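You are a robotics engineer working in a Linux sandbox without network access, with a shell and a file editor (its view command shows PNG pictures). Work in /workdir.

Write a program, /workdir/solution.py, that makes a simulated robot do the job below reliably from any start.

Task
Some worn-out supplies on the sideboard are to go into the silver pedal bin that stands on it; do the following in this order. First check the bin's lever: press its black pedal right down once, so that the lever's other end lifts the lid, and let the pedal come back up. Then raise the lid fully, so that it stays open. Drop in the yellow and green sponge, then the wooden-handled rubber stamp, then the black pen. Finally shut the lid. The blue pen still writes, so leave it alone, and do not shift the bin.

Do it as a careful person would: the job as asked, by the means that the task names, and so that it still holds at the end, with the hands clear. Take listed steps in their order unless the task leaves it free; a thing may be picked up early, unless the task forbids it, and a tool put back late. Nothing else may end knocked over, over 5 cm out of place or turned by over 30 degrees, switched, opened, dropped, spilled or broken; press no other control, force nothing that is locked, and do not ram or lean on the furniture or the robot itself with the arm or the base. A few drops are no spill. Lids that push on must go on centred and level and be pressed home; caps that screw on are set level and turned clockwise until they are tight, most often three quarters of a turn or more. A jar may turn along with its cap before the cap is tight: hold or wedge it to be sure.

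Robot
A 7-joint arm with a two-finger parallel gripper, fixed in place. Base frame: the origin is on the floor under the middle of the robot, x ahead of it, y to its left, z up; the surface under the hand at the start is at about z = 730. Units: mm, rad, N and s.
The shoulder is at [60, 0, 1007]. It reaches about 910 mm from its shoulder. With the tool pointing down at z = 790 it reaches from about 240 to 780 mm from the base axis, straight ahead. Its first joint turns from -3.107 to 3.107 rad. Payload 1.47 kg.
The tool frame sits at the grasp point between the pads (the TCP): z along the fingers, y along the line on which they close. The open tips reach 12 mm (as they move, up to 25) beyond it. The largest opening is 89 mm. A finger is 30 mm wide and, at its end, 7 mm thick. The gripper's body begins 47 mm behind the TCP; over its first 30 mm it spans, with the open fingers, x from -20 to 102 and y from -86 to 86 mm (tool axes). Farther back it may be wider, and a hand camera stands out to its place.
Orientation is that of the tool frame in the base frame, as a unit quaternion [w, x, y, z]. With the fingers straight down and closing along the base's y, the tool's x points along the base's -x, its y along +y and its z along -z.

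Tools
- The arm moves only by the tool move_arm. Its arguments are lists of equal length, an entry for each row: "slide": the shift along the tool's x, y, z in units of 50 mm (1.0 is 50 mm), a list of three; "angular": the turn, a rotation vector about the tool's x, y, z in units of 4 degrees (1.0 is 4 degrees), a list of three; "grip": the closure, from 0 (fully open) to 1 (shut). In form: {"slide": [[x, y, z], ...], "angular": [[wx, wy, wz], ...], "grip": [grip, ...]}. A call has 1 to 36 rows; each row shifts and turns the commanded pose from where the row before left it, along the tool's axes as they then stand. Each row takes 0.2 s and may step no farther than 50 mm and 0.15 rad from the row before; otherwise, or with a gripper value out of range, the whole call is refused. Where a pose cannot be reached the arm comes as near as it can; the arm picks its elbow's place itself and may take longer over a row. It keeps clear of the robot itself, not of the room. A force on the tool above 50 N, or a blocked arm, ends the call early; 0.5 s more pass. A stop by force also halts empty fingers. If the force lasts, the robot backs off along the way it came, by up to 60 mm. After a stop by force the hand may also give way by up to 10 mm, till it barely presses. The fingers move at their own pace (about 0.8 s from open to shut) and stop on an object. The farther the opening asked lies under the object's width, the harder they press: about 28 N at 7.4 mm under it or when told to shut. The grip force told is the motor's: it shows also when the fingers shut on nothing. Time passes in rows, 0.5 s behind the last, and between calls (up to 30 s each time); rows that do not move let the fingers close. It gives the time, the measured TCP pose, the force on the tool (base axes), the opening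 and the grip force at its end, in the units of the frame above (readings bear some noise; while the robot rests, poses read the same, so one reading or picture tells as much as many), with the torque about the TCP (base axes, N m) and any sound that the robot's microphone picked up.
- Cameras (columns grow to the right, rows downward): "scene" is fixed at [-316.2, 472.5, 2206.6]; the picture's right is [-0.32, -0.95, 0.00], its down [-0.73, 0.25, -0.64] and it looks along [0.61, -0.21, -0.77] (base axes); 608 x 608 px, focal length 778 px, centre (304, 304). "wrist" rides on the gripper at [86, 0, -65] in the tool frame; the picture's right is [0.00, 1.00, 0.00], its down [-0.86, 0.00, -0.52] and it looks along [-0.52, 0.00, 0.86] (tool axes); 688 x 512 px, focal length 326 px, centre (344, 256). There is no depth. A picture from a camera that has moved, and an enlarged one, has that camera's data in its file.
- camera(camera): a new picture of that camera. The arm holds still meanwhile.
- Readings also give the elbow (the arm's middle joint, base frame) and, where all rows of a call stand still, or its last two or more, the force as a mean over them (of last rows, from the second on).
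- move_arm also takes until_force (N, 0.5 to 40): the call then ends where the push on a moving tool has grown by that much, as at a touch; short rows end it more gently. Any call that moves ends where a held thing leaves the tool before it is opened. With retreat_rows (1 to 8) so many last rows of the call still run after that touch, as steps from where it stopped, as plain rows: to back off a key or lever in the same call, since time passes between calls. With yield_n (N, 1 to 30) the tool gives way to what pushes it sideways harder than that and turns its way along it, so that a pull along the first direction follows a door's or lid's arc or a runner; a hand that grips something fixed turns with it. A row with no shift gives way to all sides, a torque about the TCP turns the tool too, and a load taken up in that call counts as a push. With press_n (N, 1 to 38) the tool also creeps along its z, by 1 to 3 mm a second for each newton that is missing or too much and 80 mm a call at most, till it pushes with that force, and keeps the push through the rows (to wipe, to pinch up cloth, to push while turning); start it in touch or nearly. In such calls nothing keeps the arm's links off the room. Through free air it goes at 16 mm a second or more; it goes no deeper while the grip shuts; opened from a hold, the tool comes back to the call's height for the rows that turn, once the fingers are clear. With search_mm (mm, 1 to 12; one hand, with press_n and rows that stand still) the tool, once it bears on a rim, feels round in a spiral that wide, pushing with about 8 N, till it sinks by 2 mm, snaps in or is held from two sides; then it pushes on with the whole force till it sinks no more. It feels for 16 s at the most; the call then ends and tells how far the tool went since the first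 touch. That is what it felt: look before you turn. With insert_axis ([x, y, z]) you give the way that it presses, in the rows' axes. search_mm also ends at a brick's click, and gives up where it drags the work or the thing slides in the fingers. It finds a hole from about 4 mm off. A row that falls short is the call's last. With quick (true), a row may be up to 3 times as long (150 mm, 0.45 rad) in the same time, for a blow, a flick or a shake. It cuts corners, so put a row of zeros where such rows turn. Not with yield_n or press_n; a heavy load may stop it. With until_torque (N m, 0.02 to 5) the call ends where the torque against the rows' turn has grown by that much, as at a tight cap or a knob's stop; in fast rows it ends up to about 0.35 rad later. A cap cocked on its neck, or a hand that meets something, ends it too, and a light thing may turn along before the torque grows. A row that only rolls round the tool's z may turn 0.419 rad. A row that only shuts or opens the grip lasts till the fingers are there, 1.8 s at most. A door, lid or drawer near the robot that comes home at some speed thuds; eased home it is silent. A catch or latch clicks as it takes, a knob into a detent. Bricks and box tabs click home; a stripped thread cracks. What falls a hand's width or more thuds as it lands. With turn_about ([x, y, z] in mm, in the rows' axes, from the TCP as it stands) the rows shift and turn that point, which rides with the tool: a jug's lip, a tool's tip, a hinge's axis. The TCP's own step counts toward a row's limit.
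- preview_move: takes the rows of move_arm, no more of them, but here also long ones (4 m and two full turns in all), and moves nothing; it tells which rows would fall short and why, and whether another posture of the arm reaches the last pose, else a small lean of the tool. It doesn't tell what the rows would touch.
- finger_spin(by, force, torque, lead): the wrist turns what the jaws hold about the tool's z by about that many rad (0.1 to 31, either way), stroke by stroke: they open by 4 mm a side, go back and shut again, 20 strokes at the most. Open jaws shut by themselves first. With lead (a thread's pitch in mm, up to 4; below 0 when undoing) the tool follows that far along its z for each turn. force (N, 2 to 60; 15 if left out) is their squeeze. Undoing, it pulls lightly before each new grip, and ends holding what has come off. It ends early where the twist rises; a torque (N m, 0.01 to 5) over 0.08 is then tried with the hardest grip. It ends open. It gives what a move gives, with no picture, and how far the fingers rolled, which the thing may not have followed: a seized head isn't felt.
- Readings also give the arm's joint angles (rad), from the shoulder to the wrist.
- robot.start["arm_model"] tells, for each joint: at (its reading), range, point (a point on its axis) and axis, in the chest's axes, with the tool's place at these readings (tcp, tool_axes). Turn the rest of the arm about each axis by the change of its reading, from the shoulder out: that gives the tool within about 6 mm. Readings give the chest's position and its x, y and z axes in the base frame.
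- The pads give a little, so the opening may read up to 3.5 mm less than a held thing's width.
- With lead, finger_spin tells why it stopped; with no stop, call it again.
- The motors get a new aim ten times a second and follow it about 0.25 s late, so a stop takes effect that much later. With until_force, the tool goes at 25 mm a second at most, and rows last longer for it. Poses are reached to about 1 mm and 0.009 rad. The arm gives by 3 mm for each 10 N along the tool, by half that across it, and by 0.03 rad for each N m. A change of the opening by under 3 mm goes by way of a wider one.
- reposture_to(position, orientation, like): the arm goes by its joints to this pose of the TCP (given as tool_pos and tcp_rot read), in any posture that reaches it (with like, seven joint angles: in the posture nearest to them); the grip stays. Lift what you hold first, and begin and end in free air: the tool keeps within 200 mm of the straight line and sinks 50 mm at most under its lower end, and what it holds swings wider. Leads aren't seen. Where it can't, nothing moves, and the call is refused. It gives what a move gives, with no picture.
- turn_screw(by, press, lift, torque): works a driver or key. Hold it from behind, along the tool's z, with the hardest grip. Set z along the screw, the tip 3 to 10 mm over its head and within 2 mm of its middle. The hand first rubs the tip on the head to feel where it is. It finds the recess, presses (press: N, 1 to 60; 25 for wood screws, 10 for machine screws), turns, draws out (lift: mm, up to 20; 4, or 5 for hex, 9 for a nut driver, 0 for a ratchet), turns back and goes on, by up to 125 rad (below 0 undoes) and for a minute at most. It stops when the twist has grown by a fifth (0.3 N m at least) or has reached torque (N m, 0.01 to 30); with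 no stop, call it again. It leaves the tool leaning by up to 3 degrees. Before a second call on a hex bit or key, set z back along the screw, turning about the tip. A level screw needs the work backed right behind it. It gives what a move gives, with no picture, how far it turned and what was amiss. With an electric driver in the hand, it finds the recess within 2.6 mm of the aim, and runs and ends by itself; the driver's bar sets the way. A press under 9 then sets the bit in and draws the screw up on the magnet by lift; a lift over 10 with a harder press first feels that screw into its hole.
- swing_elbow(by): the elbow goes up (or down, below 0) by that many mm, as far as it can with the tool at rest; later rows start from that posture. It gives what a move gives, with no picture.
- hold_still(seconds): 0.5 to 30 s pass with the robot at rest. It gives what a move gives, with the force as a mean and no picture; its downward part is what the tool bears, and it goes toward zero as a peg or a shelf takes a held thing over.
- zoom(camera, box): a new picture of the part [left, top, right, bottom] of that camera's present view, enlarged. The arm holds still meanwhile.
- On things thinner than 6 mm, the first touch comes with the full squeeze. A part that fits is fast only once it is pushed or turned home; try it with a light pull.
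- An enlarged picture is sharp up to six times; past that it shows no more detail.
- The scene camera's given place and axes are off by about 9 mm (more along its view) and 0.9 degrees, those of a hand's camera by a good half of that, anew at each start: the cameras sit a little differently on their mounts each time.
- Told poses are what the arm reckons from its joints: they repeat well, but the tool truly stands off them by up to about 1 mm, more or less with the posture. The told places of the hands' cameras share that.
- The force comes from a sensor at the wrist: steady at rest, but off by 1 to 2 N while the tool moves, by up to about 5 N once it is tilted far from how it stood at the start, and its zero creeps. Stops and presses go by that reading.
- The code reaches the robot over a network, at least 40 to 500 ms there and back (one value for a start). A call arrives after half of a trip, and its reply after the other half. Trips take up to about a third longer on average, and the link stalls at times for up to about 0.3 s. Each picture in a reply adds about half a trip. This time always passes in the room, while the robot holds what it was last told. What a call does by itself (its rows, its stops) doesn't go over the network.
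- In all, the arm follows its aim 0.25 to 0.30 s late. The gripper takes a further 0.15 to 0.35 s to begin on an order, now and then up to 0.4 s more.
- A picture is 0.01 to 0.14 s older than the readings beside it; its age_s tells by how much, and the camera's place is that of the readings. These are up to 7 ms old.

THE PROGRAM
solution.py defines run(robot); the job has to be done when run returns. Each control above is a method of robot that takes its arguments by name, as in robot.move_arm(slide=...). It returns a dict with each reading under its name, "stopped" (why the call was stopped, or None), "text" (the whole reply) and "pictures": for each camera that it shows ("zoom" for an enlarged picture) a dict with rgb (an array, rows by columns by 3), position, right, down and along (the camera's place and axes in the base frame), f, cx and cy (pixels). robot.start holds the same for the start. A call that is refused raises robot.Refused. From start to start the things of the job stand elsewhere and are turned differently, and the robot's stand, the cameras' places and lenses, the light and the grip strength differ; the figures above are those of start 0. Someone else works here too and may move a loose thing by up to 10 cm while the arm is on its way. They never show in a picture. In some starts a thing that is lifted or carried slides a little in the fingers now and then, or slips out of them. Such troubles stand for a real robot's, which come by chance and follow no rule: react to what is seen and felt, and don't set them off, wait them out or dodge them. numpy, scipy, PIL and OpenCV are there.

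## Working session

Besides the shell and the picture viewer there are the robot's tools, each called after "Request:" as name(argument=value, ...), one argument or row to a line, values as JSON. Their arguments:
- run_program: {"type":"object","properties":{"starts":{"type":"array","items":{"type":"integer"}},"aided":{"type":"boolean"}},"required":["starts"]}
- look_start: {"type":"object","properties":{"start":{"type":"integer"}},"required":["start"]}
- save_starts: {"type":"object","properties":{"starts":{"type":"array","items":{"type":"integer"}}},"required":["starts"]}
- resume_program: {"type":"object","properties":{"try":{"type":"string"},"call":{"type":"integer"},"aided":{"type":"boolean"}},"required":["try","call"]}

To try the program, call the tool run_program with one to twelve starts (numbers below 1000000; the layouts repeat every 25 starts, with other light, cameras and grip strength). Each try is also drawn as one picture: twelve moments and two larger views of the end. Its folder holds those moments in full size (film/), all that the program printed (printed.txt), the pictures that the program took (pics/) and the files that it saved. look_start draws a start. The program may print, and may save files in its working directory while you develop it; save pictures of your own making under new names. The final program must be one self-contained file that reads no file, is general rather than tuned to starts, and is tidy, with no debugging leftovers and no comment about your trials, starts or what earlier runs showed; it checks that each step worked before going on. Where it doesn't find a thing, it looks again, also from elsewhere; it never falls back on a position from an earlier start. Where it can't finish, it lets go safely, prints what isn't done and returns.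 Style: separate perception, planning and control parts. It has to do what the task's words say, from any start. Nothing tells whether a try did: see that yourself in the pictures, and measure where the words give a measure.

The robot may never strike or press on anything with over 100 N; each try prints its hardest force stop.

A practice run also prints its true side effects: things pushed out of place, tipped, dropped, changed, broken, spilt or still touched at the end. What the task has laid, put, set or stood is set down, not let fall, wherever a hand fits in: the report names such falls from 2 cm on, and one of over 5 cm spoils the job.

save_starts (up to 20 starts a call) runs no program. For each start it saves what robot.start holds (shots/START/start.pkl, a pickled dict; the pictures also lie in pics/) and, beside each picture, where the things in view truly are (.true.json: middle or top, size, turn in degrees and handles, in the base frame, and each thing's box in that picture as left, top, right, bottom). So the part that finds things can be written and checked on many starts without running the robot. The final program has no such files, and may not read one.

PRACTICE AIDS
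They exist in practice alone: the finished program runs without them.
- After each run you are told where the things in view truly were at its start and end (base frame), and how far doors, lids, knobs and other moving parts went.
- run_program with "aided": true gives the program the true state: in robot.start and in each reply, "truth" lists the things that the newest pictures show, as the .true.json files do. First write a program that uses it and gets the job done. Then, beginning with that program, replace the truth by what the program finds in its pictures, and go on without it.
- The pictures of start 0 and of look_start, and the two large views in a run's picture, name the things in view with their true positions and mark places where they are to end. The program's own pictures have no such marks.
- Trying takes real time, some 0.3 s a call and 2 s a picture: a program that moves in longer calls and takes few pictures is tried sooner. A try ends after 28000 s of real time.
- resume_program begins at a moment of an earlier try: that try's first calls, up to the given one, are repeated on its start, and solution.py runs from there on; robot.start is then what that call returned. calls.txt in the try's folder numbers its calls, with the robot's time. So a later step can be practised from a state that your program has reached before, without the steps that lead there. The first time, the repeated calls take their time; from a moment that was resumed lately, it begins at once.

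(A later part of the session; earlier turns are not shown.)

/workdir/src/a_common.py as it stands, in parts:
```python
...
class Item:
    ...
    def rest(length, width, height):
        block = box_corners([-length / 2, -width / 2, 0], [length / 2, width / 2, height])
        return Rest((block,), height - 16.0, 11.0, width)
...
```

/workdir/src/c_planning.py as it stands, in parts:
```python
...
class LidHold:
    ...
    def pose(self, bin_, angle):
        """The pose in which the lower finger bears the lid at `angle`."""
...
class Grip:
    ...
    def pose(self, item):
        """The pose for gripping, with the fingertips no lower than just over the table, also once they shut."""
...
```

```bash
cd /workdir; cat src/b_perception.py
```

```text
# ======================================================================================
# Perception
# ======================================================================================

MOUNT_DOUBT = np.array([4.0, 4.0, 5.0, 0.007, 0.007, 0.007, 0.01])    # shift, turn and focal length
LEAST_CONTRAST = 0.2
LEAST_BIN_MATCH = 0.5
LEAST_ITEM_MATCH = {SPONGE: 0.75, STAMP: 0.62, PEN: 0.5}
SEARCH_RADIUS = 550.0         # round the bin, for the items


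@dataclass(frozen=True)
class View:
    """A picture with its camera. Those of the hand's camera also tell where the tool and the fingers were."""
    rgb: np.ndarray
    grey: np.ndarray
    camera: Pose
    focal: float
    centre: np.ndarray
    tool: Pose = None
    opening: float = None

    @classmethod
    def of(cls, picture, opening=None):
        camera = Pose(np.array(picture["position"], float),
                      np.column_stack([picture[axis] for axis in ("right", "down", "along")]))
        rgb = cv2.GaussianBlur(np.asarray(picture["rgb"], np.float32), (0, 0), 0.9)
        view = cls(rgb, rgb.mean(2), camera, picture["f"], np.array([picture["cx"], picture["cy"]]) - 0.5)
        if opening is None:
            return view
        axes = camera.axes @ CAMERA_AXES.T
        return replace(view, tool=Pose(camera.place - axes @ CAMERA_PLACE, axes), opening=min(opening, FULL_OPENING))

    def remounted(self, error):
        """The view with the hand camera's mounting error taken into account."""
        if self.tool is None:
            return self
        camera = Pose(self.camera.place + self.tool.axes @ error[:3], self.camera.axes @ turn(error[3:6]))
        return replace(self, camera=camera, focal=self.focal * (1 + error[6]))

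    def project(self, points):
        local = self.camera.to_local(points)
        return local[..., :2] / np.maximum(local[..., 2:], 1e-3) * self.focal + self.centre

    def on_level(self, pixels, z):
        """The points at height `z` that the pixels show."""
        rays = np.insert((pixels - self.centre) / self.focal, 2, 1.0, -1) @ self.camera.axes.T
        return self.camera.place + rays * (z - self.camera.place[2]) / np.minimum(rays[..., 2:], -1e-3)

    def outline(self, solid):
        """The corners of a convex solid's outline in the picture, cut off where it reaches behind the camera."""
        depth = self.camera.to_local(solid)[:, 2:] - 8.0
        ahead = depth[:, 0] > 0
        if not ahead.any():
            return np.full((3, 2), -1e4)
        share = depth[ahead, None] / (depth[ahead, None] - depth[None, ~ahead])
        cuts = solid[ahead, None] + share * (solid[None, ~ahead] - solid[ahead, None])
        return cv2.convexHull(self.project(np.vstack([solid[ahead], cuts.reshape(-1, 3)])).astype(np.float32))[:, 0]

    def cover(self, solids, window=None):
        """Mask of the pixels that convex solids cover, in the whole picture or in a window of slices."""
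        rows, columns = window or np.s_[0:self.grey.shape[0], 0:self.grey.shape[1]]
        mask = np.zeros((rows.stop - rows.start, columns.stop - columns.start), np.uint8)
        for solid in solids:
            corners = (self.outline(solid) - [columns.start, rows.start]) * 8
            cv2.fillConvexPoly(mask, corners.round().astype(np.int32), 1, cv2.LINE_8, 3)
        return mask > 0

    def hand(self):
        """Convex solids round the fingers and their links."""
        if self.tool is None:
            return []
        half, tip = self.opening / 2, tip_reach(self.opening)
        boxes = [([-17, half - 2, tip - 40], [17, half + 10, tip + 2]),
                 ([-17, half - 2, tip - 50], [19, half + 18, tip - 16]),
                 ([-20, half - 12, -60], [22, half + 34, tip - 36])]
        return [self.tool.to_base(box_corners(*box) * [1, side, 1]) for box in boxes for side in (1, -1)]


def pick(image, pixels, outside=np.nan):
    """The image's values at the pixels."""
    columns, rows = np.moveaxis(np.clip(pixels, -1, 1e4).round().astype(int), -1, 0)
    inside = (columns >= 0) & (rows >= 0) & (columns < image.shape[1]) & (rows < image.shape[0])
    return np.where(inside, image[rows * inside, columns * inside], outside)


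def contrast(dark, light):
    """How much darker the first values are than the second, up to a cap; 0 where either is missing."""
    return np.nan_to_num(np.clip((light - dark) / (light + 10), -0.2, 0.45))


# ---- Edges between dark and light, for the bin and the fingers ----

@dataclass(frozen=True)
class Edges:
    """Points on a model's edges, each with the direction in the picture that leads from dark to light."""
    points: np.ndarray
    normals: np.ndarray

    def only(self, keep):
        return Edges(self.points[keep], self.normals[keep])

    def contrast_at(self, view, pixels):
        return contrast(pick(view.grey, pixels - 3 * self.normals), pick(view.grey, pixels + 3 * self.normals))

    def find(self, view, pixels, reach):
        """How far along its normal each edge lies from its pixel; nan where there is none within `reach`."""
        steps = np.arange(-reach - 3, reach + 3.1, 0.5)
        spots = pixels[:, None] + self.normals[:, None] * steps[:, None]
        grey = ndimage.map_coordinates(view.grey, [spots[..., 1], spots[..., 0]], order=1, mode="nearest")
        slope, jump = grey[:, 8:-4] - grey[:, 4:-8], contrast(grey[:, :-12], grey[:, 12:])
        steps = steps[6:-6]
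        best = np.argmax(slope * np.maximum(jump, 0) * np.exp(-0.5 * (steps / reach) ** 2), 1)
        found = (jump[np.arange(len(best)), best] > LEAST_CONTRAST) & (best > 0) & (best < len(steps) - 1)
        return np.where(found, steps[best], np.nan)


def line_edges(view, frame, points, along, dark_side):
    """Edges through points in a frame, with the directions in which they run and in which it is dark."""
    pixels, ahead, dark = (view.project(frame.to_base(points + step)) for step in (0, along, dark_side))
    normals = unit((ahead - pixels)[:, ::-1] * [1, -1] + 1e-9)
    return Edges(points, normals * np.where(np.sum(normals * (dark - pixels), 1) > 0, -1, 1)[:, None])


def outline_edges(view, frame, solid):
    """The outline of a dark convex solid in a frame."""
    pixels = view.project(frame.to_base(solid))
    first = cv2.convexHull(pixels.astype(np.float32), returnPoints=False)[:, 0]
    sides = solid[np.roll(first, -1)] - solid[first]
    counts = (np.linalg.norm(sides, axis=1) / 5).astype(int)
    counts[counts < 3] = 0
    shares = np.concatenate([(np.arange(count) + 0.5) / max(count, 1) for count in counts])[:, None]
    along = np.repeat(sides, counts, 0)
    points = np.repeat(solid[first], counts, 0) + shares * along
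    return line_edges(view, frame, points, unit(along), unit(solid.mean(0) - points))


def finger_edges(view):
    """The outlines of the open fingers' ends, in the tool frame."""
    wide, half, tip = FINGER_HALF_WIDTH, view.opening / 2, tip_reach(view.opening) - 1.0
    outer = half + FINGER_THICKNESS
    lines = np.array([[[wide, outer, tip - 14], [wide, outer, tip - 2], [0, -1, 0]],
                      [[wide, outer - 1, tip - 0.5], [wide, outer - 4, tip - 0.5], [0, 0, -1]],
                      [[wide - 4, half, tip], [4 - wide, half, tip], [0, 0, -1]],
                      [[-wide, half, tip - 5], [-wide, half, tip - 28], [1, 0, 0]]])
    start, end, dark_side = np.repeat(np.vstack([lines, lines * [1, -1, 1]]), 6, 0).transpose(1, 0, 2)
    shares = np.resize(np.linspace(0, 1, 6), len(start))[:, None]
    edges = line_edges(view, view.tool, start + shares * (end - start), unit(end - start), dark_side)
    return edges.only(np.full(len(start), view.opening > 35))


def rounded_slab(near, far, half_width, bottom, top, radius):
    return np.vstack([centre + ring(radius, 0, 8) for centre in box_corners(
        [near + radius, radius - half_width, bottom], [far - radius, half_width - radius, top])])


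PEDAL = rounded_slab(PEDAL_NEAR, PEDAL_FAR, PEDAL_HALF_WIDTH, PEDAL_BOTTOM, PEDAL_TOP, 10.0)
TAB = rounded_slab(TAB_NEAR - 13, TAB_FAR, TAB_HALF_WIDTH, TAB_BOTTOM, TAB_TOP, 7.0)


def bin_solids(bin_, margin=0.0):
    """The bin's body, pedal, tab and lid as convex solids."""
    radius, lid = BIN_RADIUS + margin, bin_.lid_frame()
    body = np.vstack([ring(radius, 0, 24), ring(radius, BIN_HEIGHT, 24)])
    dome = np.vstack([ring(radius, LID_UNDERSIDE, 24), ring(radius, LID_EDGE_TOP, 24), ring(60, LID_DOME_TOP)])
    pedal, tab = (solid + margin * unit(solid - solid.mean(0)) for solid in (PEDAL, TAB))
    return [bin_.frame.to_base(body), bin_.frame.to_base(pedal), lid.to_base(tab), lid.to_base(dome - HINGE * [1, 0, 0])]


def in_sight(view, frame, edges, hiding):
    """Those of the edges that lie in the picture and clear of the solids in `hiding`."""
    hidden = ndimage.binary_dilation(view.cover(view.hand() + hiding), iterations=3, border_value=1)
    return edges.only(~pick(hidden, view.project(frame.to_base(edges.points)), True))


def bin_edges(view, bin_):
    """The edges in sight of the pedal, of the foot's band and of the rim's band, in the bin's frame."""
    body, pedal, tab, _ = bin_solids(bin_)
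    eye, outward = bin_.frame.to_local(view.camera.place), ring(1.0, 0.0, 90)
    parts = [in_sight(view, bin_.frame, outline_edges(view, bin_.frame, PEDAL), [body])]
    for height, dark_side in ((FOOT_BAND_TOP, -UP), (RIM_BAND_BOTTOM, UP)):
        points = outward * BIN_RADIUS + UP * height
        band = line_edges(view, bin_.frame, points, np.cross(UP, outward), dark_side)
        parts.append(in_sight(view, bin_.frame, band.only(np.sum(outward * unit(eye - points), 1) > 0.12), [pedal, tab]))
    return parts


def fit_edges(views, bin_, mount, reaches):
    """Adjust the bin's place and the camera's mounting error till their edges fall on those in the views."""
    def unpack(values):
        return replace(bin_, x=values[0], y=values[1], yaw=values[2]), values[3:]

    def misses(values):
        trial_bin, trial_mount = unpack(values)
        errors = [trial_mount / MOUNT_DOUBT, (values[:3] - first) / [30.0, 30.0, 0.3]]
        for view, on_bin, edges, targets in sightings:
            points = (trial_bin.frame if on_bin else view.tool).to_base(edges.points)
            errors.append(np.sum((view.remounted(trial_mount).project(points) - targets) * edges.normals, 1))
        return np.concatenate(errors)

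    first = np.array([bin_.x, bin_.y, bin_.yaw])
    for reach in reaches:
        sightings = []
        for raw in views:
            view = raw.remounted(mount)
            parts = [(True, edges) for edges in bin_edges(view, bin_)]
            for on_bin, edges in parts + ([] if view.tool is None else [(False, finger_edges(view))]):
                pixels = view.project((bin_.frame if on_bin else view.tool).to_base(edges.points))
                offsets = edges.find(view, pixels, reach)
                found = np.isfinite(offsets)
                sightings.append((raw, on_bin, edges.only(found), (pixels + edges.normals * offsets[:, None])[found]))
        result = optimize.least_squares(misses, np.r_[bin_.x, bin_.y, bin_.yaw, mount], loss="soft_l1",
                                        f_scale=reach / 6, x_scale=np.r_[4.0, 4.0, 0.03, MOUNT_DOUBT], max_nfev=8)
        bin_, mount = unpack(result.x)
    return bin_, mount


def bin_match(view, bin_):
    """The share of the bin's edges that the view shows where they should be: for the pedal, and for the bands."""
    hits = [np.abs(edges.find(view, view.project(bin_.frame.to_base(edges.points)), 4)) < 2.1
            for edges in bin_edges(view, bin_)]
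    return [part.sum() / max(len(part), 10) for part in (hits[0], np.concatenate(hits[1:]))]


def mount_from_fingers(view):
    """A first guess at the camera's mounting error, from where the fingers stand in its picture."""
    edges = finger_edges(view)
    shifts = np.array(list(itertools.product(np.arange(-15.0, 15.1, 1.5), repeat=3)))
    pixels = view.project(view.tool.to_base(edges.points - shifts[:, None]))
    scores = edges.contrast_at(view, pixels).mean(1) - 0.002 * np.linalg.norm(shifts, axis=1)
    return np.append(shifts[np.argmax(scores)], np.zeros(4))


def bin_guesses(view, count=4):
    """The likeliest places of the bin anywhere in reach, from its two dark bands and its dark pedal."""
    grey = np.where(view.cover(view.hand()), np.nan, view.grey)
    darkest = np.where(np.isnan(grey), np.nan, ndimage.minimum_filter(view.grey, 3))

    def at(image, centres, angles, radius, height):
        spots = np.stack([radius * np.cos(angles), radius * np.sin(angles), 0 * angles + TABLE_Z + height], -1)
        return pick(image, view.project(centres + spots))

    centres = np.array(list(itertools.product(np.arange(100.0, 1000, 6), np.arange(-900.0, 900, 6), [0.0])))[:, None]
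    to_eye = view.camera.place - centres
    facing = np.arctan2(to_eye[..., 1], to_eye[..., 0]) + np.radians(np.arange(-56, 57, 14))
    foot = contrast(at(darkest, centres, facing, BIN_RADIUS, FOOT_BAND_TOP / 2),
                    np.minimum(at(grey, centres, facing, BIN_RADIUS, FOOT_BAND_TOP + 22),
                               at(grey, centres, facing, BIN_RADIUS + 22, 0.0)))
    rim = contrast(at(darkest, centres, facing, BIN_RADIUS, RIM_BAND_BOTTOM + 4),
                   at(grey, centres, facing, BIN_RADIUS, RIM_BAND_BOTTOM - 25))
    bands = foot.mean(1) + 0.6 * rim.mean(1)
    likely = np.argsort(-bands)[:1500]

    yaws = np.radians(np.arange(0, 360, 3))[:, None]
    tread = np.array([[x, y] for x in (PEDAL_NEAR + 14, PEDAL_FAR - 10) for y in (-34, 0, 34)])
    beside = np.array([[PEDAL_FAR + 22, y] for y in (-34, 0, 34)] + [[PEDAL_FAR - 14, y] for y in (-64, 64)])
    dark, light = (at(grey, centres[likely, None], yaws + np.arctan2(spots[:, 1], spots[:, 0]),
                      np.hypot(*spots.T), PEDAL_TOP) for spots in (tread, beside))
    scores = bands[likely, None] + contrast(dark.max(2, keepdims=True), light).mean(2)

    guesses = []
    for index in np.argsort(-scores.max(1)):
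        x, y, _ = centres[likely[index], 0]
        if len(guesses) < count and all(np.hypot(x - other.x, y - other.y) > 40 for other in guesses):
            guesses.append(Bin(x, y, yaws[np.argmax(scores[index]), 0]))
    return guesses


# ---- The lid ----

def mouth_darkness(view, bin_, table_grey):
    """The share of the bin's mouth that looks black, as it does with the lid up; None if too little is in sight."""
    spots = bin_.mouth + np.vstack([ring(radius, 0.0, 24) for radius in (40, 70, 95)])
    grey = pick(np.where(view.cover(view.hand()), np.nan, view.grey), view.project(spots))
    seen = np.isfinite(grey)
    if seen.mean() < 0.3 or unit(view.camera.place - bin_.mouth)[2] < 0.3:
        return None
    return np.mean(grey[seen] < 0.3 * table_grey)


def raised_lid_angle(view, bin_):
    """The angle of a lid that stands up, from its dark tab; None if that is not seen."""
    angles = np.radians(np.arange(70.0, 100.0, 0.5))
    scores = []
    for angle in angles:
        lid = bin_.lid_frame(angle)
        edges = outline_edges(view, lid, TAB)
        edges = in_sight(view, lid, edges.only(edges.points[:, 0] > TAB_NEAR + 2), [])
        scores.append(edges.contrast_at(view, view.project(lid.to_base(edges.points))).sum() / max(len(edges.points), 12))
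    return angles[np.argmax(scores)] if max(scores) > LEAST_CONTRAST else None


# ---- The items ----

def table_colour(view, bin_):
    """The colour of the lit table before the bin, which is taken for white."""
    spots = np.vstack([ring(radius, 0.0, 60) for radius in (170, 200, 230)])
    pixels = view.project(bin_.frame.to_base(spots[spots[:, 0] > 0]))
    free = ~pick(view.cover(view.hand() + bin_solids(bin_)), pixels, True)
    colours = np.column_stack([pick(view.rgb[..., channel], pixels[free]) for channel in range(3)])
    return np.median(colours[colours.sum(1) >= np.median(colours.sum(1))], 0)


def colour_masks(view, white):
    """The pixels that have each item's colours, and those that are blue."""
    logs = np.log(view.rgb * white[1] / white + 6)
    red, blue = logs[..., 0] - logs[..., 1], logs[..., 2] - logs[..., 1]
    green = (red < -0.13) & (blue < -0.08)
    yellow = (blue < -0.42) & (red < 0.2)
    wood = (red > 0.15) & (blue < -0.12) & (red + 0.3 * blue > 0.05)
    black = view.grey < 0.5 * ndimage.grey_closing(view.grey, 45)
    return {SPONGE: green | yellow, STAMP: wood, PEN: black}, (blue > 0.2) & (red < 0)


def item_solids(item):
    return [item.frame.to_base(part) for part in item.rest.parts]


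def fit_item(view, name, blob, visible, seed):
    """Lay the item on the table, in any of its rests, so that its outline agrees best with the blob."""
    rows, columns = np.nonzero(blob)
    pixels = np.column_stack([columns, rows]).astype(float)
    pad = int(np.ptp(pixels, axis=0).max())
    window = tuple(slice(max(0, spots.min() - pad), min(size, spots.max() + pad + 1))
                   for spots, size in zip((rows, columns), blob.shape))

    def overlap(item):
        outline = view.cover(item_solids(item), window) & visible[window]
        return np.sum(outline & blob[window]) / np.sum(outline | blob[window])

    def refined(item):
        def moved(step):
            return replace(item, x=item.x + 6 * step[0], y=item.y + 6 * step[1], yaw=item.yaw + 0.12 * step[2])
        result = optimize.minimize(lambda step: -overlap(moved(step)), np.zeros(3), method="Nelder-Mead", options={
            "initial_simplex": np.vstack([np.zeros(3), np.eye(3)]), "xatol": 0.04, "fatol": 0.003, "maxfev": 120})
        return replace(moved(result.x), match=-result.fun)

    guesses = [] if seed is None else [seed]
    for rest in RESTS[name]:
        middle = np.vstack(rest.parts).mean(0)
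        spots = view.on_level(pixels, TABLE_Z + middle[2])
        long_way = np.linalg.eigh(np.cov(spots[:, :2].T))[1][:, 1]
        for yaw in np.arctan2(long_way[1], long_way[0]) + np.radians(np.arange(0, 360, 30)):
            x, y, _ = spots.mean(0) - turn(UP * yaw) @ middle
            guesses.append(Item(name, rest, x, y, yaw))
    guesses.sort(key=overlap, reverse=True)
    best_of_each_rest = {id(guess.rest): guess for guess in reversed(guesses)}
    return max(map(refined, guesses[1:3] + list(best_of_each_rest.values())), key=lambda item: item.match)


def share_in_sight(view, item, visible):
    """How much of the item's outline lies in the picture and is not hidden."""
    solids = item_solids(item)
    height, width = visible.shape
    whole = view.cover(solids, np.s_[-height:2 * height, -width:2 * width])
    return np.sum(view.cover(solids) & visible) / max(whole.sum(), 1)


def is_dark_line(view, item, visible):
    """Whether the table is much lighter on both sides of a thin item, as it is not beside a shadow or an edge."""
    grey = np.where(visible, view.grey, np.nan)
    middle, left, right = (pick(grey, view.project(item.frame.to_base(np.linspace([-50, y, 5], [50, y, 5], 20))))
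                           for y in (0, 16, -16))
    ratios = middle / np.minimum(left, right)
    return np.sum(ratios < 0.6) > 0.6 * np.isfinite(ratios).sum()


class Eyes:
    """Makes sense of views, and learns on the way how the hand's camera sits on its mount."""

    def __init__(self, first_view):
        self.mount = mount_from_fingers(first_view)
        self.bin_views = []
        self.white = None

    def search_bin(self, view):
        """The bin's place from a view of any camera, or None."""
        guesses = bin_guesses(view.remounted(self.mount))
        fits = [fit_edges([view], guess, self.mount, (8, 4, 3)) for guess in guesses]
        matches = [min(bin_match(view.remounted(mount), bin_)) for bin_, mount in fits]
        self.bin_views = []
        return fits[np.argmax(matches)][0] if max(matches) >= LEAST_BIN_MATCH else None

    def confirm_bin(self, view, bin_, with_pedal=True):
        """The bin's place made more exact with a view of the hand's camera, or None if it is not there."""
        views = self.bin_views[-4:] + [view]
        bin_, mount = fit_edges(views, bin_, self.mount, (12, 6, 3, 3))
        pedal, bands = bin_match(view.remounted(mount), bin_)
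        if bands < LEAST_BIN_MATCH or (with_pedal and pedal < LEAST_BIN_MATCH):
            return None
        self.bin_views, self.mount = views, mount
        if self.white is None:
            self.white = table_colour(view.remounted(mount), bin_)
        return bin_

    def lid_angle(self, view, bin_):
        """0 for a shut lid, the angle of one that stands up, None if the view does not tell."""
        return 0.0 if self.mouth_looks_shut(view, bin_) else raised_lid_angle(view.remounted(self.mount), bin_)

    def mouth_looks_shut(self, view, bin_):
        darkness = mouth_darkness(view.remounted(self.mount), bin_, self.white.mean())
        return darkness is not None and darkness < 0.2

    def find_item(self, view, bin_, name, last_seen=None):
        """Where the item lies on the table, or None. What is blue is not the black pen."""
        view = view.remounted(self.mount)
        visible = ~view.cover(view.hand() + bin_solids(bin_, 5.0))
        masks, blue = colour_masks(view, self.white)
        mask = masks[name] & visible
        labels, count = ndimage.label(ndimage.binary_dilation(mask, iterations=4))
        labels[~ndimage.binary_closing(mask, iterations=2)] = 0
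        found = []
        for label in 1 + np.flatnonzero(np.bincount(labels.ravel(), minlength=count + 1)[1:] > 60):
            blob = labels == label
            if self._could_be(view, bin_, name, blob) and blue[blob].mean() < 0.1:
                item = fit_item(view, name, blob, visible, last_seen)
                if (item.match >= LEAST_ITEM_MATCH[name] and share_in_sight(view, item, visible) > 0.6
                        and (name != PEN or is_dark_line(view, item, visible))):
                    found.append(item)
        return max(found, key=lambda item: item.match, default=None)

    def still_there(self, view, item):
        """Whether the item's colours fill the place where it was seen."""
        view = view.remounted(self.mount)
        outline = view.cover(item_solids(item)) & ~view.cover(view.hand())
        mask = ndimage.binary_dilation(colour_masks(view, self.white)[0][item.name], iterations=8)
        return mask[outline].sum() >= 0.65 * outline.sum()

    @staticmethod
    def _could_be(view, bin_, name, blob):
        """Whether a blob lies on the table near the bin, and is of about the item's size."""
        rest = RESTS[name][0]
        place = view.on_level(np.array(ndimage.center_of_mass(blob))[::-1], TABLE_Z + rest.grip_height / 2)
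        local = bin_.frame.to_local(place)
        if np.hypot(local[0], local[1]) > SEARCH_RADIUS or local[0] < -ROOM_BEHIND_BIN:
            return False
        areas = [view.cover(item_solids(Item(name, rest, *place[:2], yaw))).sum() for yaw in (0, np.pi / 2)]
        return 0.3 * min(areas) < blob.sum() < 2.5 * max(areas)
```

```bash
cd /workdir; cat > src/z_debug.py <<'EOF'


# ---- development only ----
import time as _time
_log = []
def _wrap(cls, name, show):
    plain = getattr(cls, name)
    def wrapped(self, *a, **k):
        t0 = _time.process_time()
        out = plain(self, *a, **k)
        try:
            line = show(self, out, *a, **k)
        except Exception as e:
            line = f"logerr {e!r}"
        with open("log.txt", "a") as f:
            f.write(f"{cls.__name__}.{name} [{_time.process_time()-t0:.1f}s] {line}\n")
        return out
    setattr(cls, name, wrapped)
def _b(b):
    return b and f"({b.x:.1f},{b.y:.1f},{np.degrees(b.yaw):.1f},lid {np.degrees(b.lid):.1f})"
def _i(i):
    return i and f"{i.name}({i.x:.1f},{i.y:.1f},{np.degrees(i.yaw):.0f},w{i.rest.grip_width},m{i.match:.2f})"
def _r(s):
    r = s.reading
    snd = [l for l in r.get("text", "").splitlines() if "sound" in l.lower() or "heard" in l.lower()]
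    return f"t={r['time_s']} at {np.round(s.pose.place,1)} w={s.width} F={r['contact_force']} {snd or ''}"
_wrap(Arm, "move", lambda s, o, poses, step, **k: f"n={len(poses)} step={step} {k} -> {o} {_r(s)}")
_wrap(Arm, "set_opening", lambda s, o, w: f"{w:.1f} {_r(s)}")
_wrap(Arm, "reposture", lambda s, o, *a: _r(s))
_wrap(Arm, "can_follow", lambda s, o, *a: o)
_wrap(Arm, "look", lambda s, o, *a: a)
_wrap(Planner, "rank", lambda s, o, *a: f"{len(o)} plans " + (f"best {o[0].dislike:.1f} {o[0].choice if not isinstance(o[0].choice, np.ndarray) else ''}" if o else ""))
_wrap(Eyes, "search_bin", lambda s, o, *a: _b(o))
_wrap(Eyes, "confirm_bin", lambda s, o, *a: f"{_b(o)} mount {np.round(s.mount,3)}")
_wrap(Eyes, "lid_angle", lambda s, o, *a: o if o is None else f"{np.degrees(o):.1f}")
_wrap(Eyes, "mouth_looks_shut", lambda s, o, *a: o)
_wrap(Eyes, "find_item", lambda s, o, v, b, n, *a: f"{n}: {_i(o)}")
_wrap(Eyes, "still_there", lambda s, o, *a: o)
for _n in ("find_bin", "try_pedal", "move_lid", "throw_away", "pick_up", "drop_in", "put_back", "search", "withdraw"):
    _wrap(Job, _n, lambda s, o, *a: f"==== {a} -> {o}")
EOF
cat > build.sh <<'EOF'
#!/bin/bash
cd /workdir/src
if [ "$1" = debug ]; then cat a_common.py b_perception.py c_planning.py d_control.py e_job.py z_debug.py > ../solution.py
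else cat a_common.py b_perception.py c_planning.py d_control.py e_job.py > ../solution.py; fi
cd ..; python3 -c "import ast;ast.parse(open('solution.py').read())" && wc solution.py
EOF
chmod +x build.sh; cp solution.py old/solution_aided.py; ./build.sh debug; tail -c 200 src/d_control.py | od -c | tail -3; ls runs
```

```text
 1588  8841 76437 solution.py
0000260   0   ,       1   )   )   ]       *       l   e   n   (   p   o
0000300   s   e   s   )   }  \n  \n  \n
0000310
003_start0
004_start16
005_start0
006_start2
007_start3
008_start1
008_start10
008_start23
008_start4
008_start6
008_start7
008_start8
008_start9
```

Request:
run_program(
  starts=[0],
)

```text
start 0: the program ran to its end; ended at 269 s after 101 calls; force stops 0; side effects: none; picture: runs/009_start0/film.png
truly, at the start (base frame, mm): pedal middle [390.0, 300.0, 769.0], turned to -0.0 degrees (shut 0.0, open 6.0); pedal bin lid middle [539.0, 300.0, 1093.0], turned to -0.0 degrees (shut 0.0, open 94.0); sponge middle [410.0, 90.0, 746.0]; pedal bin middle [540.0, 300.0, 902.0], turned -90.0 degrees; rubber stamp middle [550.0, 90.0, 769.0], turned 90.0 degrees; pen middle [391.0, 475.0, 735.0], turned 90.0 degrees
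truly, at the end (base frame, mm): pedal middle [390.0, 300.0, 769.0], turned to -0.0 degrees (shut 0.0, open 6.0); pedal bin lid middle [539.0, 300.0, 1093.0], turned to -0.0 degrees (shut 0.0, open 94.0); pedal bin middle [540.0, 300.0, 902.0], turned -90.0 degrees
truly, parts that move: pedal turns from 0 (shut) to 6 (open) degrees: -0 at the start, -0 to 6.3 on the way, -0 at the end; pedal bin lid turns from 0 (shut) to 94 (open) degrees: -0 at the start, -0 to 94 on the way, -0 at the end; right sideboard door turns from 0 (shut) to 108 (open) degrees: 0 at the start, 0 to 0 on the way, 0 at the end; left supply cupboard door turns from 0 (shut) to 108 (open) degrees: 0 at the start, 0 to 0 on the way, 0 at the end; parcel scale tare button slides from 0 (shut) to 2 (open) mm: -0 at the start, -0 to -0 on the way, -0 at the end
```

```bash
cd /workdir; ls runs/009_start0; cut -c1-220 runs/009_start0/log.txt
```

```text
calls.txt
film
film.png
log.txt
pics
printed.txt
solution.py
Arm.look [0.0s] ()
Arm.look [0.0s] ()
Eyes.search_bin [0.7s] (538.6,303.0,180.3,lid 0.0)
Arm.reposture [0.0s] t=5.3 at [ 327.5    3.7 1229.3] w=88.7 F=[0.2, -0.1, 0.2] 
Planner.rank [0.5s] 175 plans best 0.8 None
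Arm.can_follow [0.0s] True
Arm.move [0.0s] n=5 step=36.0 {} -> None t=11.8 at [ 251.2  291.5 1187.8] w=88.7 F=[-0.2, -0.1, 0.3] 
Arm.look [0.0s] ()
Eyes.search_bin [0.7s] (539.7,301.2,180.4,lid 0.0)
Eyes.confirm_bin [0.1s] (539.9,300.6,180.3,lid 0.0) mount [-6.997e+00  3.898e+00  9.088e+00  2.000e-03  3.000e-03  0.000e+00
 -9.000e-03]
Eyes.find_item [0.1s] sponge: sponge(410.0,88.4,360,w60,m0.97)
Eyes.find_item [0.1s] rubber stamp: rubber stamp(550.1,89.1,244,w30.0,m0.75)
Eyes.find_item [0.2s] black pen: black pen(388.4,476.9,270,w10.0,m0.74)
Job.find_bin [2.4s] ==== () -> None
Arm.set_opening [0.0s] 0.0 t=15.6 at [ 251.2  291.5 1187.5] w=0.0 F=[0.1, -0.3, 0.2] 
Planner.rank [0.3s] 53 plans best 11.2 
Arm.can_follow [0.0s] True
Arm.move [0.0s] n=1 step=36.0 {} -> None t=19.0 at [333.5 298.7 883.5] w=0.0 F=[-0.1, -0.3, 0.4] 
Arm.look [0.0s] ()
Eyes.confirm_bin [0.2s] (540.2,300.7,180.4,lid 0.0) mount [-6.996e+00  3.825e+00  9.215e+00  1.000e-03  3.000e-03 -0.000e+00
 -1.000e-02]
Arm.move [0.0s] n=1 step=5.0 {'until_force': 8.0} -> None t=23.9 at [381.  299.  812.8] w=0.0 F=[-0.3, 0.3, 0.6] 
Arm.move [0.0s] n=1 step=1.5 {'until_force': 4.0} -> stopped in row 9: the force on the tool changed by as much as was asked; the commanded pose now lies on the row's line, as far along as the tool got t=26.6 at [380.7 2
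Arm.move [0.0s] n=1 step=2.5 {'until_force': 20.0, 'loaded': True} -> None t=28.8 at [380.9 299.2 790.2] w=0.0 F=[-3.4, -3.3, 12.3] 
Arm.move [0.0s] n=1 step=1.5 {'until_force': 5.0, 'loaded': True} -> stopped in row 14: the force on the tool changed by as much as was asked; the commanded pose now lies on the row's line, as far along as the tool got t
Arm.look [0.0s] ('scene',)
Eyes.mouth_looks_shut [0.0s] False
Arm.move [0.0s] n=1 step=1.5 {'loaded': True} -> None t=36.0 at [380.6 299.3 794.3] w=0.0 F=[-1.9, -2.8, 9.7] 
Arm.move [0.0s] n=1 step=0.375 {'loaded': True} -> None t=43.2 at [380.4 299.3 802.5] w=0.0 F=[-0.1, 0.4, 0.9] ['heard: thud']
Arm.move [0.0s] n=1 step=14.0 {} -> None t=45.4 at [332.8 298.5 882.3] w=0.0 F=[-0.2, 0.5, 0.1] 
Arm.look [0.0s] ()
Eyes.confirm_bin [0.3s] (540.0,300.6,180.4,lid 0.0) mount [-7.000e+00  3.889e+00  9.235e+00  2.000e-03  3.000e-03 -0.000e+00
 -1.000e-02]
Job.try_pedal [0.9s] ==== () -> None
Arm.set_opening [0.0s] 46.0 t=47.7 at [333.2 298.5 882.2] w=45.6 F=[-0.1, 0.6, 0.2] 
Planner.rank [2.1s] 133 plans best 7.2 LidHold(around=(0, 30), under=(-25, 45), flip=1)
Arm.can_follow [0.0s] True
Arm.move [0.0s] n=3 step=36.0 {} -> None t=54.0 at [ 327.5  298.4 1117.6] w=45.6 F=[0.0, 0.5, 0.6] 
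Arm.look [0.0s] ()
Eyes.confirm_bin [0.3s] (539.7,299.8,180.0,lid 0.0) mount [-7.032e+00  4.270e+00  9.223e+00  2.000e-03  0.000e+00  3.000e-03
 -1.200e-02]
Arm.move [0.0s] n=1 step=5.0 {'until_force': 8.0} -> None t=58.4 at [ 392.4  298.8 1090.2] w=45.6 F=[-0.5, 0.8, 0.3] 
Arm.move [0.0s] n=20 step=5.0 {'until_force': 8.0} -> None t=80.6 at [ 681.3  287.6 1335.7] w=45.6 F=[-0.8, 0.2, 1.0] 
Arm.move [0.0s] n=2 step=5.0 {'until_force': 8.0} -> None t=84.8 at [ 626.1  261.9 1383.2] w=45.6 F=[-0.6, -0.1, 0.7] 
Arm.look [0.0s] ()
Eyes.mouth_looks_shut [0.0s] False
Eyes.lid_angle [0.2s] 94.0
Job.move_lid [3.5s] ==== (np.float64(1.6406094968746698),) -> None
Arm.set_opening [0.0s] 88.7 t=87.2 at [ 625.7  262.3 1382.9] w=88.4 F=[-0.6, 0.4, 0.8] 
Planner.rank [1.1s] 57 plans best 2.7 Grip(yaw=0, lean_y=-12, lean_x=0, along=0)
Arm.can_follow [0.0s] True
Arm.move [0.0s] n=5 step=36.0 {} -> None t=94.6 at [388.2  86.  842.3] w=88.4 F=[0.3, -0.5, 0.5] 
Arm.look [0.0s] ()
Eyes.find_item [0.1s] sponge: sponge(408.8,89.4,-180,w60,m0.96)
Eyes.find_item [0.1s] rubber stamp: rubber stamp(549.6,89.9,270,w30.0,m0.92)
Eyes.find_item [0.1s] black pen: None
Planner.rank [0.0s] 4 plans best 1.1 Grip(yaw=0, lean_y=-12, lean_x=0, along=0)
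Arm.can_follow [0.0s] True
Arm.set_opening [0.0s] 88.0 t=96.7 at [388.1  86.1 842.6] w=88.4 F=[-0.1, -0.3, 0.4] 
Arm.move [0.0s] n=2 step=5.0 {'until_force': 4.0} -> None t=100.7 at [402.8  87.6 770.6] w=88.4 F=[-0.5, -0.2, 0.4] 
Arm.move [0.0s] n=1 step=1.5 {'until_force': 4.0} -> None t=103.1 at [404.8  86.9 758.5] w=88.4 F=[-0.1, -0.2, 0.1] 
Arm.look [0.0s] ()
Eyes.still_there [0.0s] True
Arm.set_opening [0.0s] 0.0 t=106.8 at [406.5  88.6 762. ] w=23.6 F=[-1.3, -0.3, 8.0] 
Arm.move [0.0s] n=1 step=14.0 {} -> None t=109.0 at [386.8  86.8 842.1] w=22.8 F=[0.1, -0.2, -0.4] 
Job.pick_up [1.6s] ==== ('sponge',) -> False
Planner.rank [0.7s] 97 plans best 7.0 
Arm.can_follow [0.0s] True
Arm.move [0.0s] n=3 step=24.0 {} -> None t=116.4 at [ 531.1  296.5 1158.3] w=22.8 F=[0.1, 0.0, -0.1] 
Arm.look [0.0s] ()
Eyes.mouth_looks_shut [0.0s] False
Arm.move [0.0s] n=1 step=5.0 {'until_force': 8.0} -> None t=121.4 at [ 531.3  296.3 1065.2] w=22.8 F=[0.1, -0.3, 0.0] 
Arm.set_opening [0.0s] 85.0 t=123.4 at [ 531.4  296.2 1065.4] w=85.7 F=[0.1, -0.3, 0.0] ['heard: thud']
Arm.move [0.0s] n=1 step=14.0 {} -> None t=125.6 at [ 531.5  296.7 1159. ] w=85.7 F=[-0.3, 0.0, -0.1] 
Arm.set_opening [0.0s] 0.0 t=127.6 at [ 531.7  296.4 1158.8] w=0.0 F=[-0.1, -0.2, -0.1] 
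Job.drop_in [0.8s] ==== ('sponge',) -> True
Job.throw_away [2.4s] ==== ('sponge',) -> None
Arm.set_opening [0.0s] 88.7 t=129.6 at [ 531.7  296.4 1158.8] w=88.7 F=[0.0, 0.1, 0.0] 
Planner.rank [0.7s] 45 plans best 4.2 Grip(yaw=240, lean_y=-12, lean_x=15, along=0)
Arm.can_follow [0.0s] True
Arm.move [0.0s] n=8 step=36.0 {} -> None t=138.0 at [553.1  61.8 874.1] w=88.7 F=[0.0, -0.4, 0.0] 
Arm.look [0.0s] ()
Eyes.find_item [0.2s] rubber stamp: rubber stamp(547.3,90.8,274,w30.0,m0.88)
Eyes.find_item [0.2s] black pen: None
Planner.rank [0.0s] 3 plans best 1.3 Grip(yaw=240, lean_y=-12, lean_x=15, along=0)
Arm.can_follow [0.0s] True
Arm.set_opening [0.0s] 58.0 t=140.5 at [553.2  61.6 874.3] w=58.0 F=[-0.3, -0.7, 0.3] 
Arm.move [0.0s] n=2 step=5.0 {'until_force': 4.0} -> None t=144.9 at [548.6  86.  805.1] w=58.0 F=[-0.3, -0.6, 0.3] 
Arm.move [0.0s] n=1 step=1.5 {'until_force': 4.0} -> None t=147.5 at [546.7  90.7 793.7] w=58.0 F=[-0.5, -0.6, 0.4] 
Arm.look [0.0s] ()
Eyes.still_there [0.0s] True
Arm.set_opening [0.0s] 0.0 t=150.1 at [546.9  90.6 794. ] w=29.9 F=[-0.6, -0.5, 1.0] 
Arm.move [0.0s] n=1 step=14.0 {} -> None t=152.3 at [553.5  63.  873.9] w=29.9 F=[-0.5, -0.4, -0.6] 
Job.pick_up [1.2s] ==== ('rubber stamp',) -> False
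Planner.rank [1.1s] 70 plans best 7.3 
Arm.can_follow [0.0s] True
Arm.move [0.0s] n=6 step=24.0 {} -> None t=159.4 at [ 523.3  284.8 1190.6] w=29.9 F=[0.3, -0.3, -0.3] 
Arm.look [0.0s] ()
Eyes.mouth_looks_shut [0.0s] False
Arm.move [0.0s] n=1 step=5.0 {'until_force': 8.0} -> None t=165.6 at [ 523.3  285.4 1065.1] w=29.9 F=[-0.3, 0.1, 0.0] 
Arm.set_opening [0.0s] 55.0 t=167.0 at [ 523.3  285.3 1065.3] w=55.6 F=[0.0, -0.1, 0.3] ['heard: thud']
Arm.move [0.0s] n=1 step=14.0 {} -> None t=169.6 at [ 523.9  285.4 1190.3] w=55.6 F=[0.5, 0.2, 0.5] 
Arm.set_opening [0.0s] 0.0 t=171.4 at [ 523.8  285.1 1190.8] w=0.0 F=[-0.1, -0.2, 0.7] 
Job.drop_in [1.1s] ==== ('rubber stamp',) -> True
Job.throw_away [2.4s] ==== ('rubber stamp',) -> None
Arm.set_opening [0.0s] 88.7 t=173.5 at [ 523.8  285.1 1190.8] w=88.7 F=[0.1, -0.1, 0.5] 
Planner.rank [1.2s] 33 plans best 8.8 Grip(yaw=15, lean_y=-12, lean_x=0, along=0)
Arm.can_follow [0.0s] True
Arm.move [0.0s] n=2 step=36.0 {} -> None t=180.7 at [383.8 500.5 844.6] w=88.7 F=[0.7, -0.1, 0.2] 
Arm.look [0.0s] ()
Eyes.find_item [0.1s] black pen: black pen(390.4,472.3,270,w10.0,m0.72)
Planner.rank [0.1s] 2 plans best 6.4 Grip(yaw=15, lean_y=-12, lean_x=0, along=0)
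Arm.can_follow [0.0s] True
Arm.set_opening [0.0s] 46.0 t=184.1 at [383.8 500.4 843.4] w=46.1 F=[0.4, -0.1, 0.2] 
Arm.move [0.0s] n=2 step=5.0 {'until_force': 4.0} -> None t=188.3 at [388.2 478.3 769.2] w=46.1 F=[-0.2, -0.3, 0.4] 
Arm.move [0.0s] n=1 step=1.5 {'until_force': 4.0} -> stopped in row 12: the force on the tool changed by as much as was asked; the commanded pose now lies on the row's line, as far along as the tool got t=191.6 at [388.8
Arm.move [0.0s] n=1 step=1.5 {} -> None t=192.8 at [389.  475.8 758.3] w=46.1 F=[0.2, -0.2, 0.4] 
Arm.look [0.0s] ()
Eyes.still_there [0.0s] True
Arm.set_opening [0.0s] 0.0 t=195.4 at [389.  475.8 758.2] w=10.0 F=[0.0, -0.4, 0.8] 
Arm.move [0.0s] n=1 step=14.0 {} -> None t=197.6 at [384.7 494.6 842.3] w=10.0 F=[0.3, -0.2, 0.4] 
Job.pick_up [1.6s] ==== ('black pen',) -> False
Planner.rank [0.8s] 39 plans best 10.3 
Arm.can_follow [0.0s] True
Arm.move [0.0s] n=4 step=24.0 {} -> None t=204.9 at [ 525.2  290.5 1178.2] w=10.0 F=[-0.4, -0.9, 0.6] 
Arm.look [0.0s] ()
Eyes.mouth_looks_shut [0.0s] False
Arm.move [0.0s] n=1 step=5.0 {'until_force': 8.0} -> None t=210.8 at [ 524.7  290.5 1065.8] w=10.0 F=[-0.3, -0.6, 0.9] 
Arm.set_opening [0.0s] 35.0 t=212.4 at [ 524.7  290.5 1066.1] w=34.9 F=[-0.2, -0.4, 1.1] 
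Arm.move [0.0s] n=1 step=14.0 {} -> None t=214.8 at [ 524.2  290.8 1177.8] w=34.9 F=[-0.3, -0.3, 0.3] 
Arm.set_opening [0.0s] 0.0 t=216.4 at [ 524.3  290.8 1178. ] w=0.0 F=[-0.6, -0.5, 0.5] 
Job.drop_in [0.9s] ==== ('black pen',) -> True
Job.throw_away [2.5s] ==== ('black pen',) -> None
Arm.set_opening [0.0s] 46.0 t=218.0 at [ 524.3  290.8 1178. ] w=46.4 F=[-0.6, -0.5, 0.6] 
Planner.rank [1.5s] 129 plans best 9.9 LidHold(around=(0, 90), under=(-25, 35), flip=1)
Arm.can_follow [0.0s] True
Arm.move [0.0s] n=3 step=36.0 {} -> None t=223.2 at [ 642.1  213.5 1346.4] w=46.4 F=[-1.1, -0.1, 1.1] 
Arm.look [0.0s] ()
Eyes.mouth_looks_shut [0.0s] False
Eyes.lid_angle [0.2s] 94.0
Arm.move [0.0s] n=1 step=5.0 {'until_force': 8.0} -> None t=227.5 at [ 680.6  271.  1343.1] w=46.8 F=[-1.4, -0.7, 1.4] 
Arm.move [0.0s] n=18 step=5.0 {'until_force': 8.0} -> None t=248.3 at [ 396.2  295.9 1130.6] w=46.8 F=[-1.6, -0.5, -0.1] 
Arm.move [0.0s] n=2 step=5.0 {'until_force': 8.0} -> None t=249.5 at [ 396.5  297.  1130.4] w=46.8 F=[-1.1, -0.3, -0.2] 
Arm.move [0.0s] n=3 step=1.5 {'until_force': 8.0} -> None t=256.1 at [ 393.4  300.5 1091.9] w=46.4 F=[-1.0, -0.4, 0.9] 
Arm.move [0.0s] n=2 step=5.0 {'until_force': 8.0} -> None t=259.9 at [ 328.8  300.5 1119.1] w=46.8 F=[-0.5, 0.3, 0.7] 
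Arm.look [0.0s] ()
Eyes.mouth_looks_shut [0.0s] False
Eyes.lid_angle [0.2s] None
Planner.rank [0.5s] 155 plans best 1.0 None
Arm.can_follow [0.0s] True
Arm.move [0.0s] n=4 step=36.0 {} -> None t=264.9 at [ 374.   290.9 1265.3] w=46.4 F=[-0.2, -0.2, 0.7] 
Arm.look [0.0s] ()
Eyes.mouth_looks_shut [0.0s] True
Eyes.lid_angle [0.0s] 0.0
Job.move_lid [3.3s] ==== (0.0,) -> None
Planner.rank [0.1s] 28 plans best 0.7 None
Arm.can_follow [0.0s] True
Arm.move [0.0s] n=1 step=36.0 {} -> None t=268.4 at [ 328.1    4.5 1229.5] w=46.8 F=[0.5, -0.1, 0.4] 
Job.withdraw [0.1s] ==== () -> None
```

View /workdir/runs/009_start0/film.png

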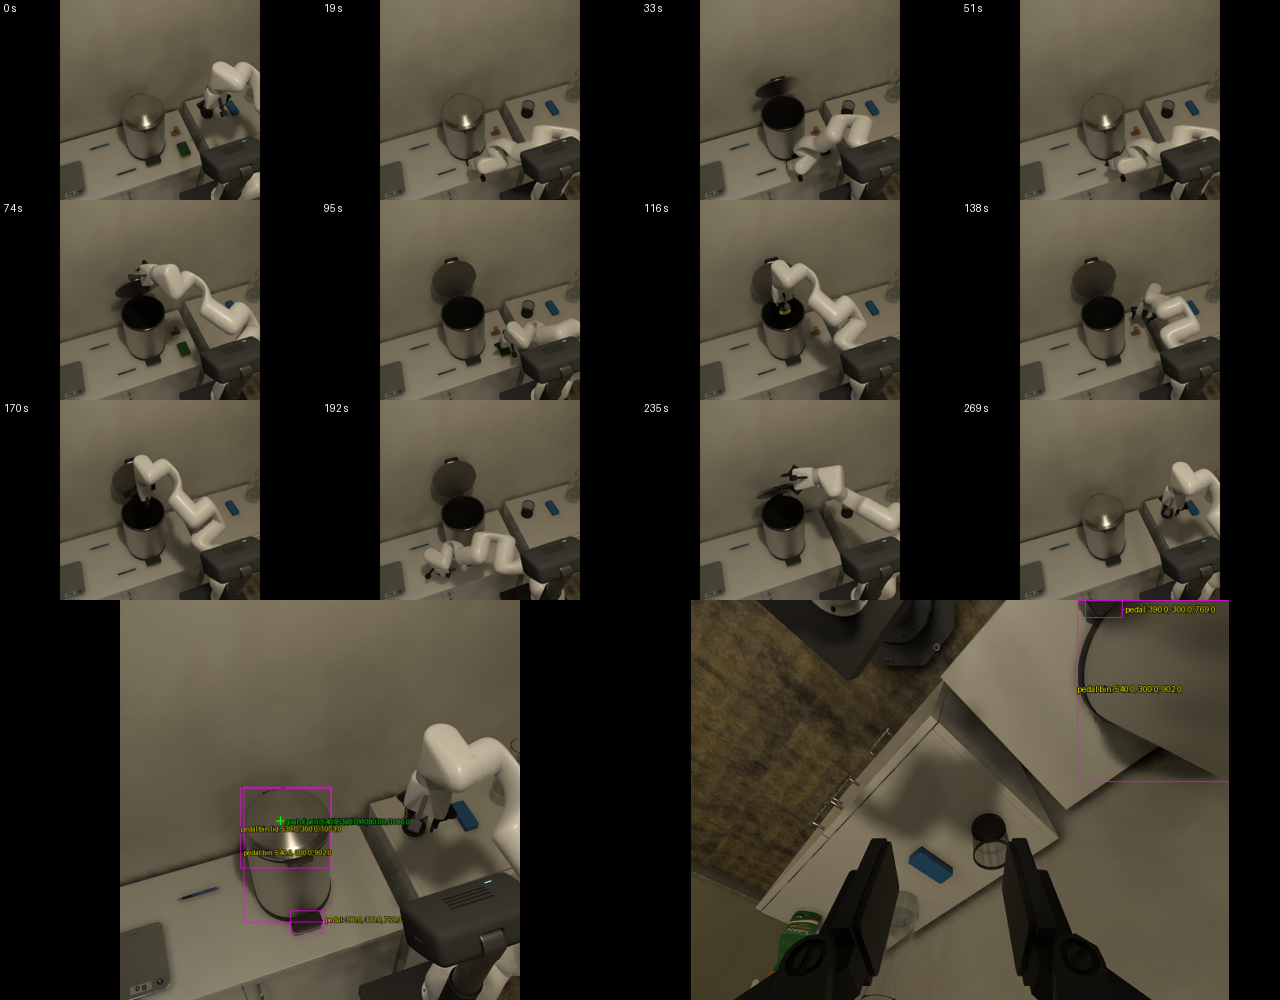

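```bash
cd /workdir; grep "stopped in" runs/009_start0/log.txt | sed 's/the force on the tool changed.*got//' ; sed -n 1,30p runs/009_start0/calls.txt | cut -c1-200; ls runs/009_start0/pics | head -50; cat mos.py
```

```text
Arm.move [0.0s] n=1 step=1.5 {'until_force': 4.0} -> stopped in row 9:  t=26.6 at [380.7 299.2 802.6] w=0.0 F=[-0.1, 0.1, 1.3] 
Arm.move [0.0s] n=1 step=1.5 {'until_force': 5.0, 'loaded': True} -> stopped in row 14:  t=32.3 at [381.5 299.2 774.4] w=0.0 F=[-1.3, -0.2, 4.1] ['heard: click']
Arm.move [0.0s] n=1 step=1.5 {'until_force': 4.0} -> stopped in row 12:  t=191.6 at [388.8 475.9 756. ] w=46.1 F=[-0.5, -0.5, 1.3] 
1 0.2 s camera
2 0.7 s camera
3 5.3 s reposture_to
4 6.0 s preview_move
5 11.8 s move_arm
6 12.1 s camera
7 15.6 s move_arm
8 16.2 s preview_move
9 19.0 s move_arm
10 19.2 s camera
11 23.9 s move_arm
12 26.6 s move_arm
13 28.8 s move_arm
14 32.3 s move_arm
15 32.6 s camera
16 36.0 s move_arm
17 43.2 s move_arm
18 45.4 s move_arm
19 45.6 s camera
20 47.7 s move_arm
21 50.8 s preview_move
22 54.0 s move_arm
23 54.2 s camera
24 58.4 s move_arm
25 66.4 s move_arm
26 74.4 s move_arm
27 80.6 s move_arm
28 84.8 s move_arm
29 85.0 s camera
30 87.2 s move_arm
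000_scene.json
000_scene.png
000_wrist.json
000_wrist.png
001_wrist.json
001_wrist.png
002_wrist.json
002_wrist.png
008_wrist.json
008_wrist.png
013_wrist.json
013_wrist.png
020_scene.json
020_scene.png
025_wrist.json
025_wrist.png
030_wrist.json
030_wrist.png
040_wrist.json
040_wrist.png
046_wrist.json
046_wrist.png
052_wrist.json
052_wrist.png
059_wrist.json
059_wrist.png
070_wrist.json
070_wrist.png
076_wrist.json
076_wrist.png
082_wrist.json
082_wrist.png
092_wrist.json
092_wrist.png
099_wrist.json
099_wrist.png
105_wrist.json
105_wrist.png
114_wrist.json
114_wrist.png
124_wrist.json
124_wrist.png
128_wrist.json
128_wrist.png
import sys, cv2, numpy as np
def mosaic(files,out,cols=3,w=688,h=512,gain=1.0):
    ims=[]
    for f in files:
        im=cv2.imread(f) if isinstance(f,str) else f
        s=min(w/im.shape[1],h/im.shape[0]); im=cv2.resize(im,None,fx=s,fy=s,interpolation=cv2.INTER_AREA if s<1 else cv2.INTER_CUBIC)
        im=np.clip(255*(im/255.)**(1/gain),0,255).astype(np.uint8)
        c=np.zeros((h,w,3),np.uint8); c[:im.shape[0],:im.shape[1]]=im[:h,:w]
        if isinstance(f,str): cv2.putText(c,f.split('/')[-1][:-4],(5,20),0,0.6,(0,255,255),1)
        ims.append(c)
    while len(ims)%cols: ims.append(np.zeros((h,w,3),np.uint8))
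    cv2.imwrite(out,np.vstack([np.hstack(ims[i:i+cols]) for i in range(0,len(ims),cols)]))
if __name__=='__main__':
    import argparse
    ap=argparse.ArgumentParser(); ap.add_argument('files',nargs='+'); ap.add_argument('-c',type=int,default=3); ap.add_argument('-w',type=int,default=688); ap.add_argument('-H',type=int,default=512); ap.add_argument('-g',type=float,default=1.3); ap.add_argument('-o',default='my/m.png')
    a=ap.parse_args(); mosaic(a.files,a.o,a.c,a.w,a.H,a.g)
```

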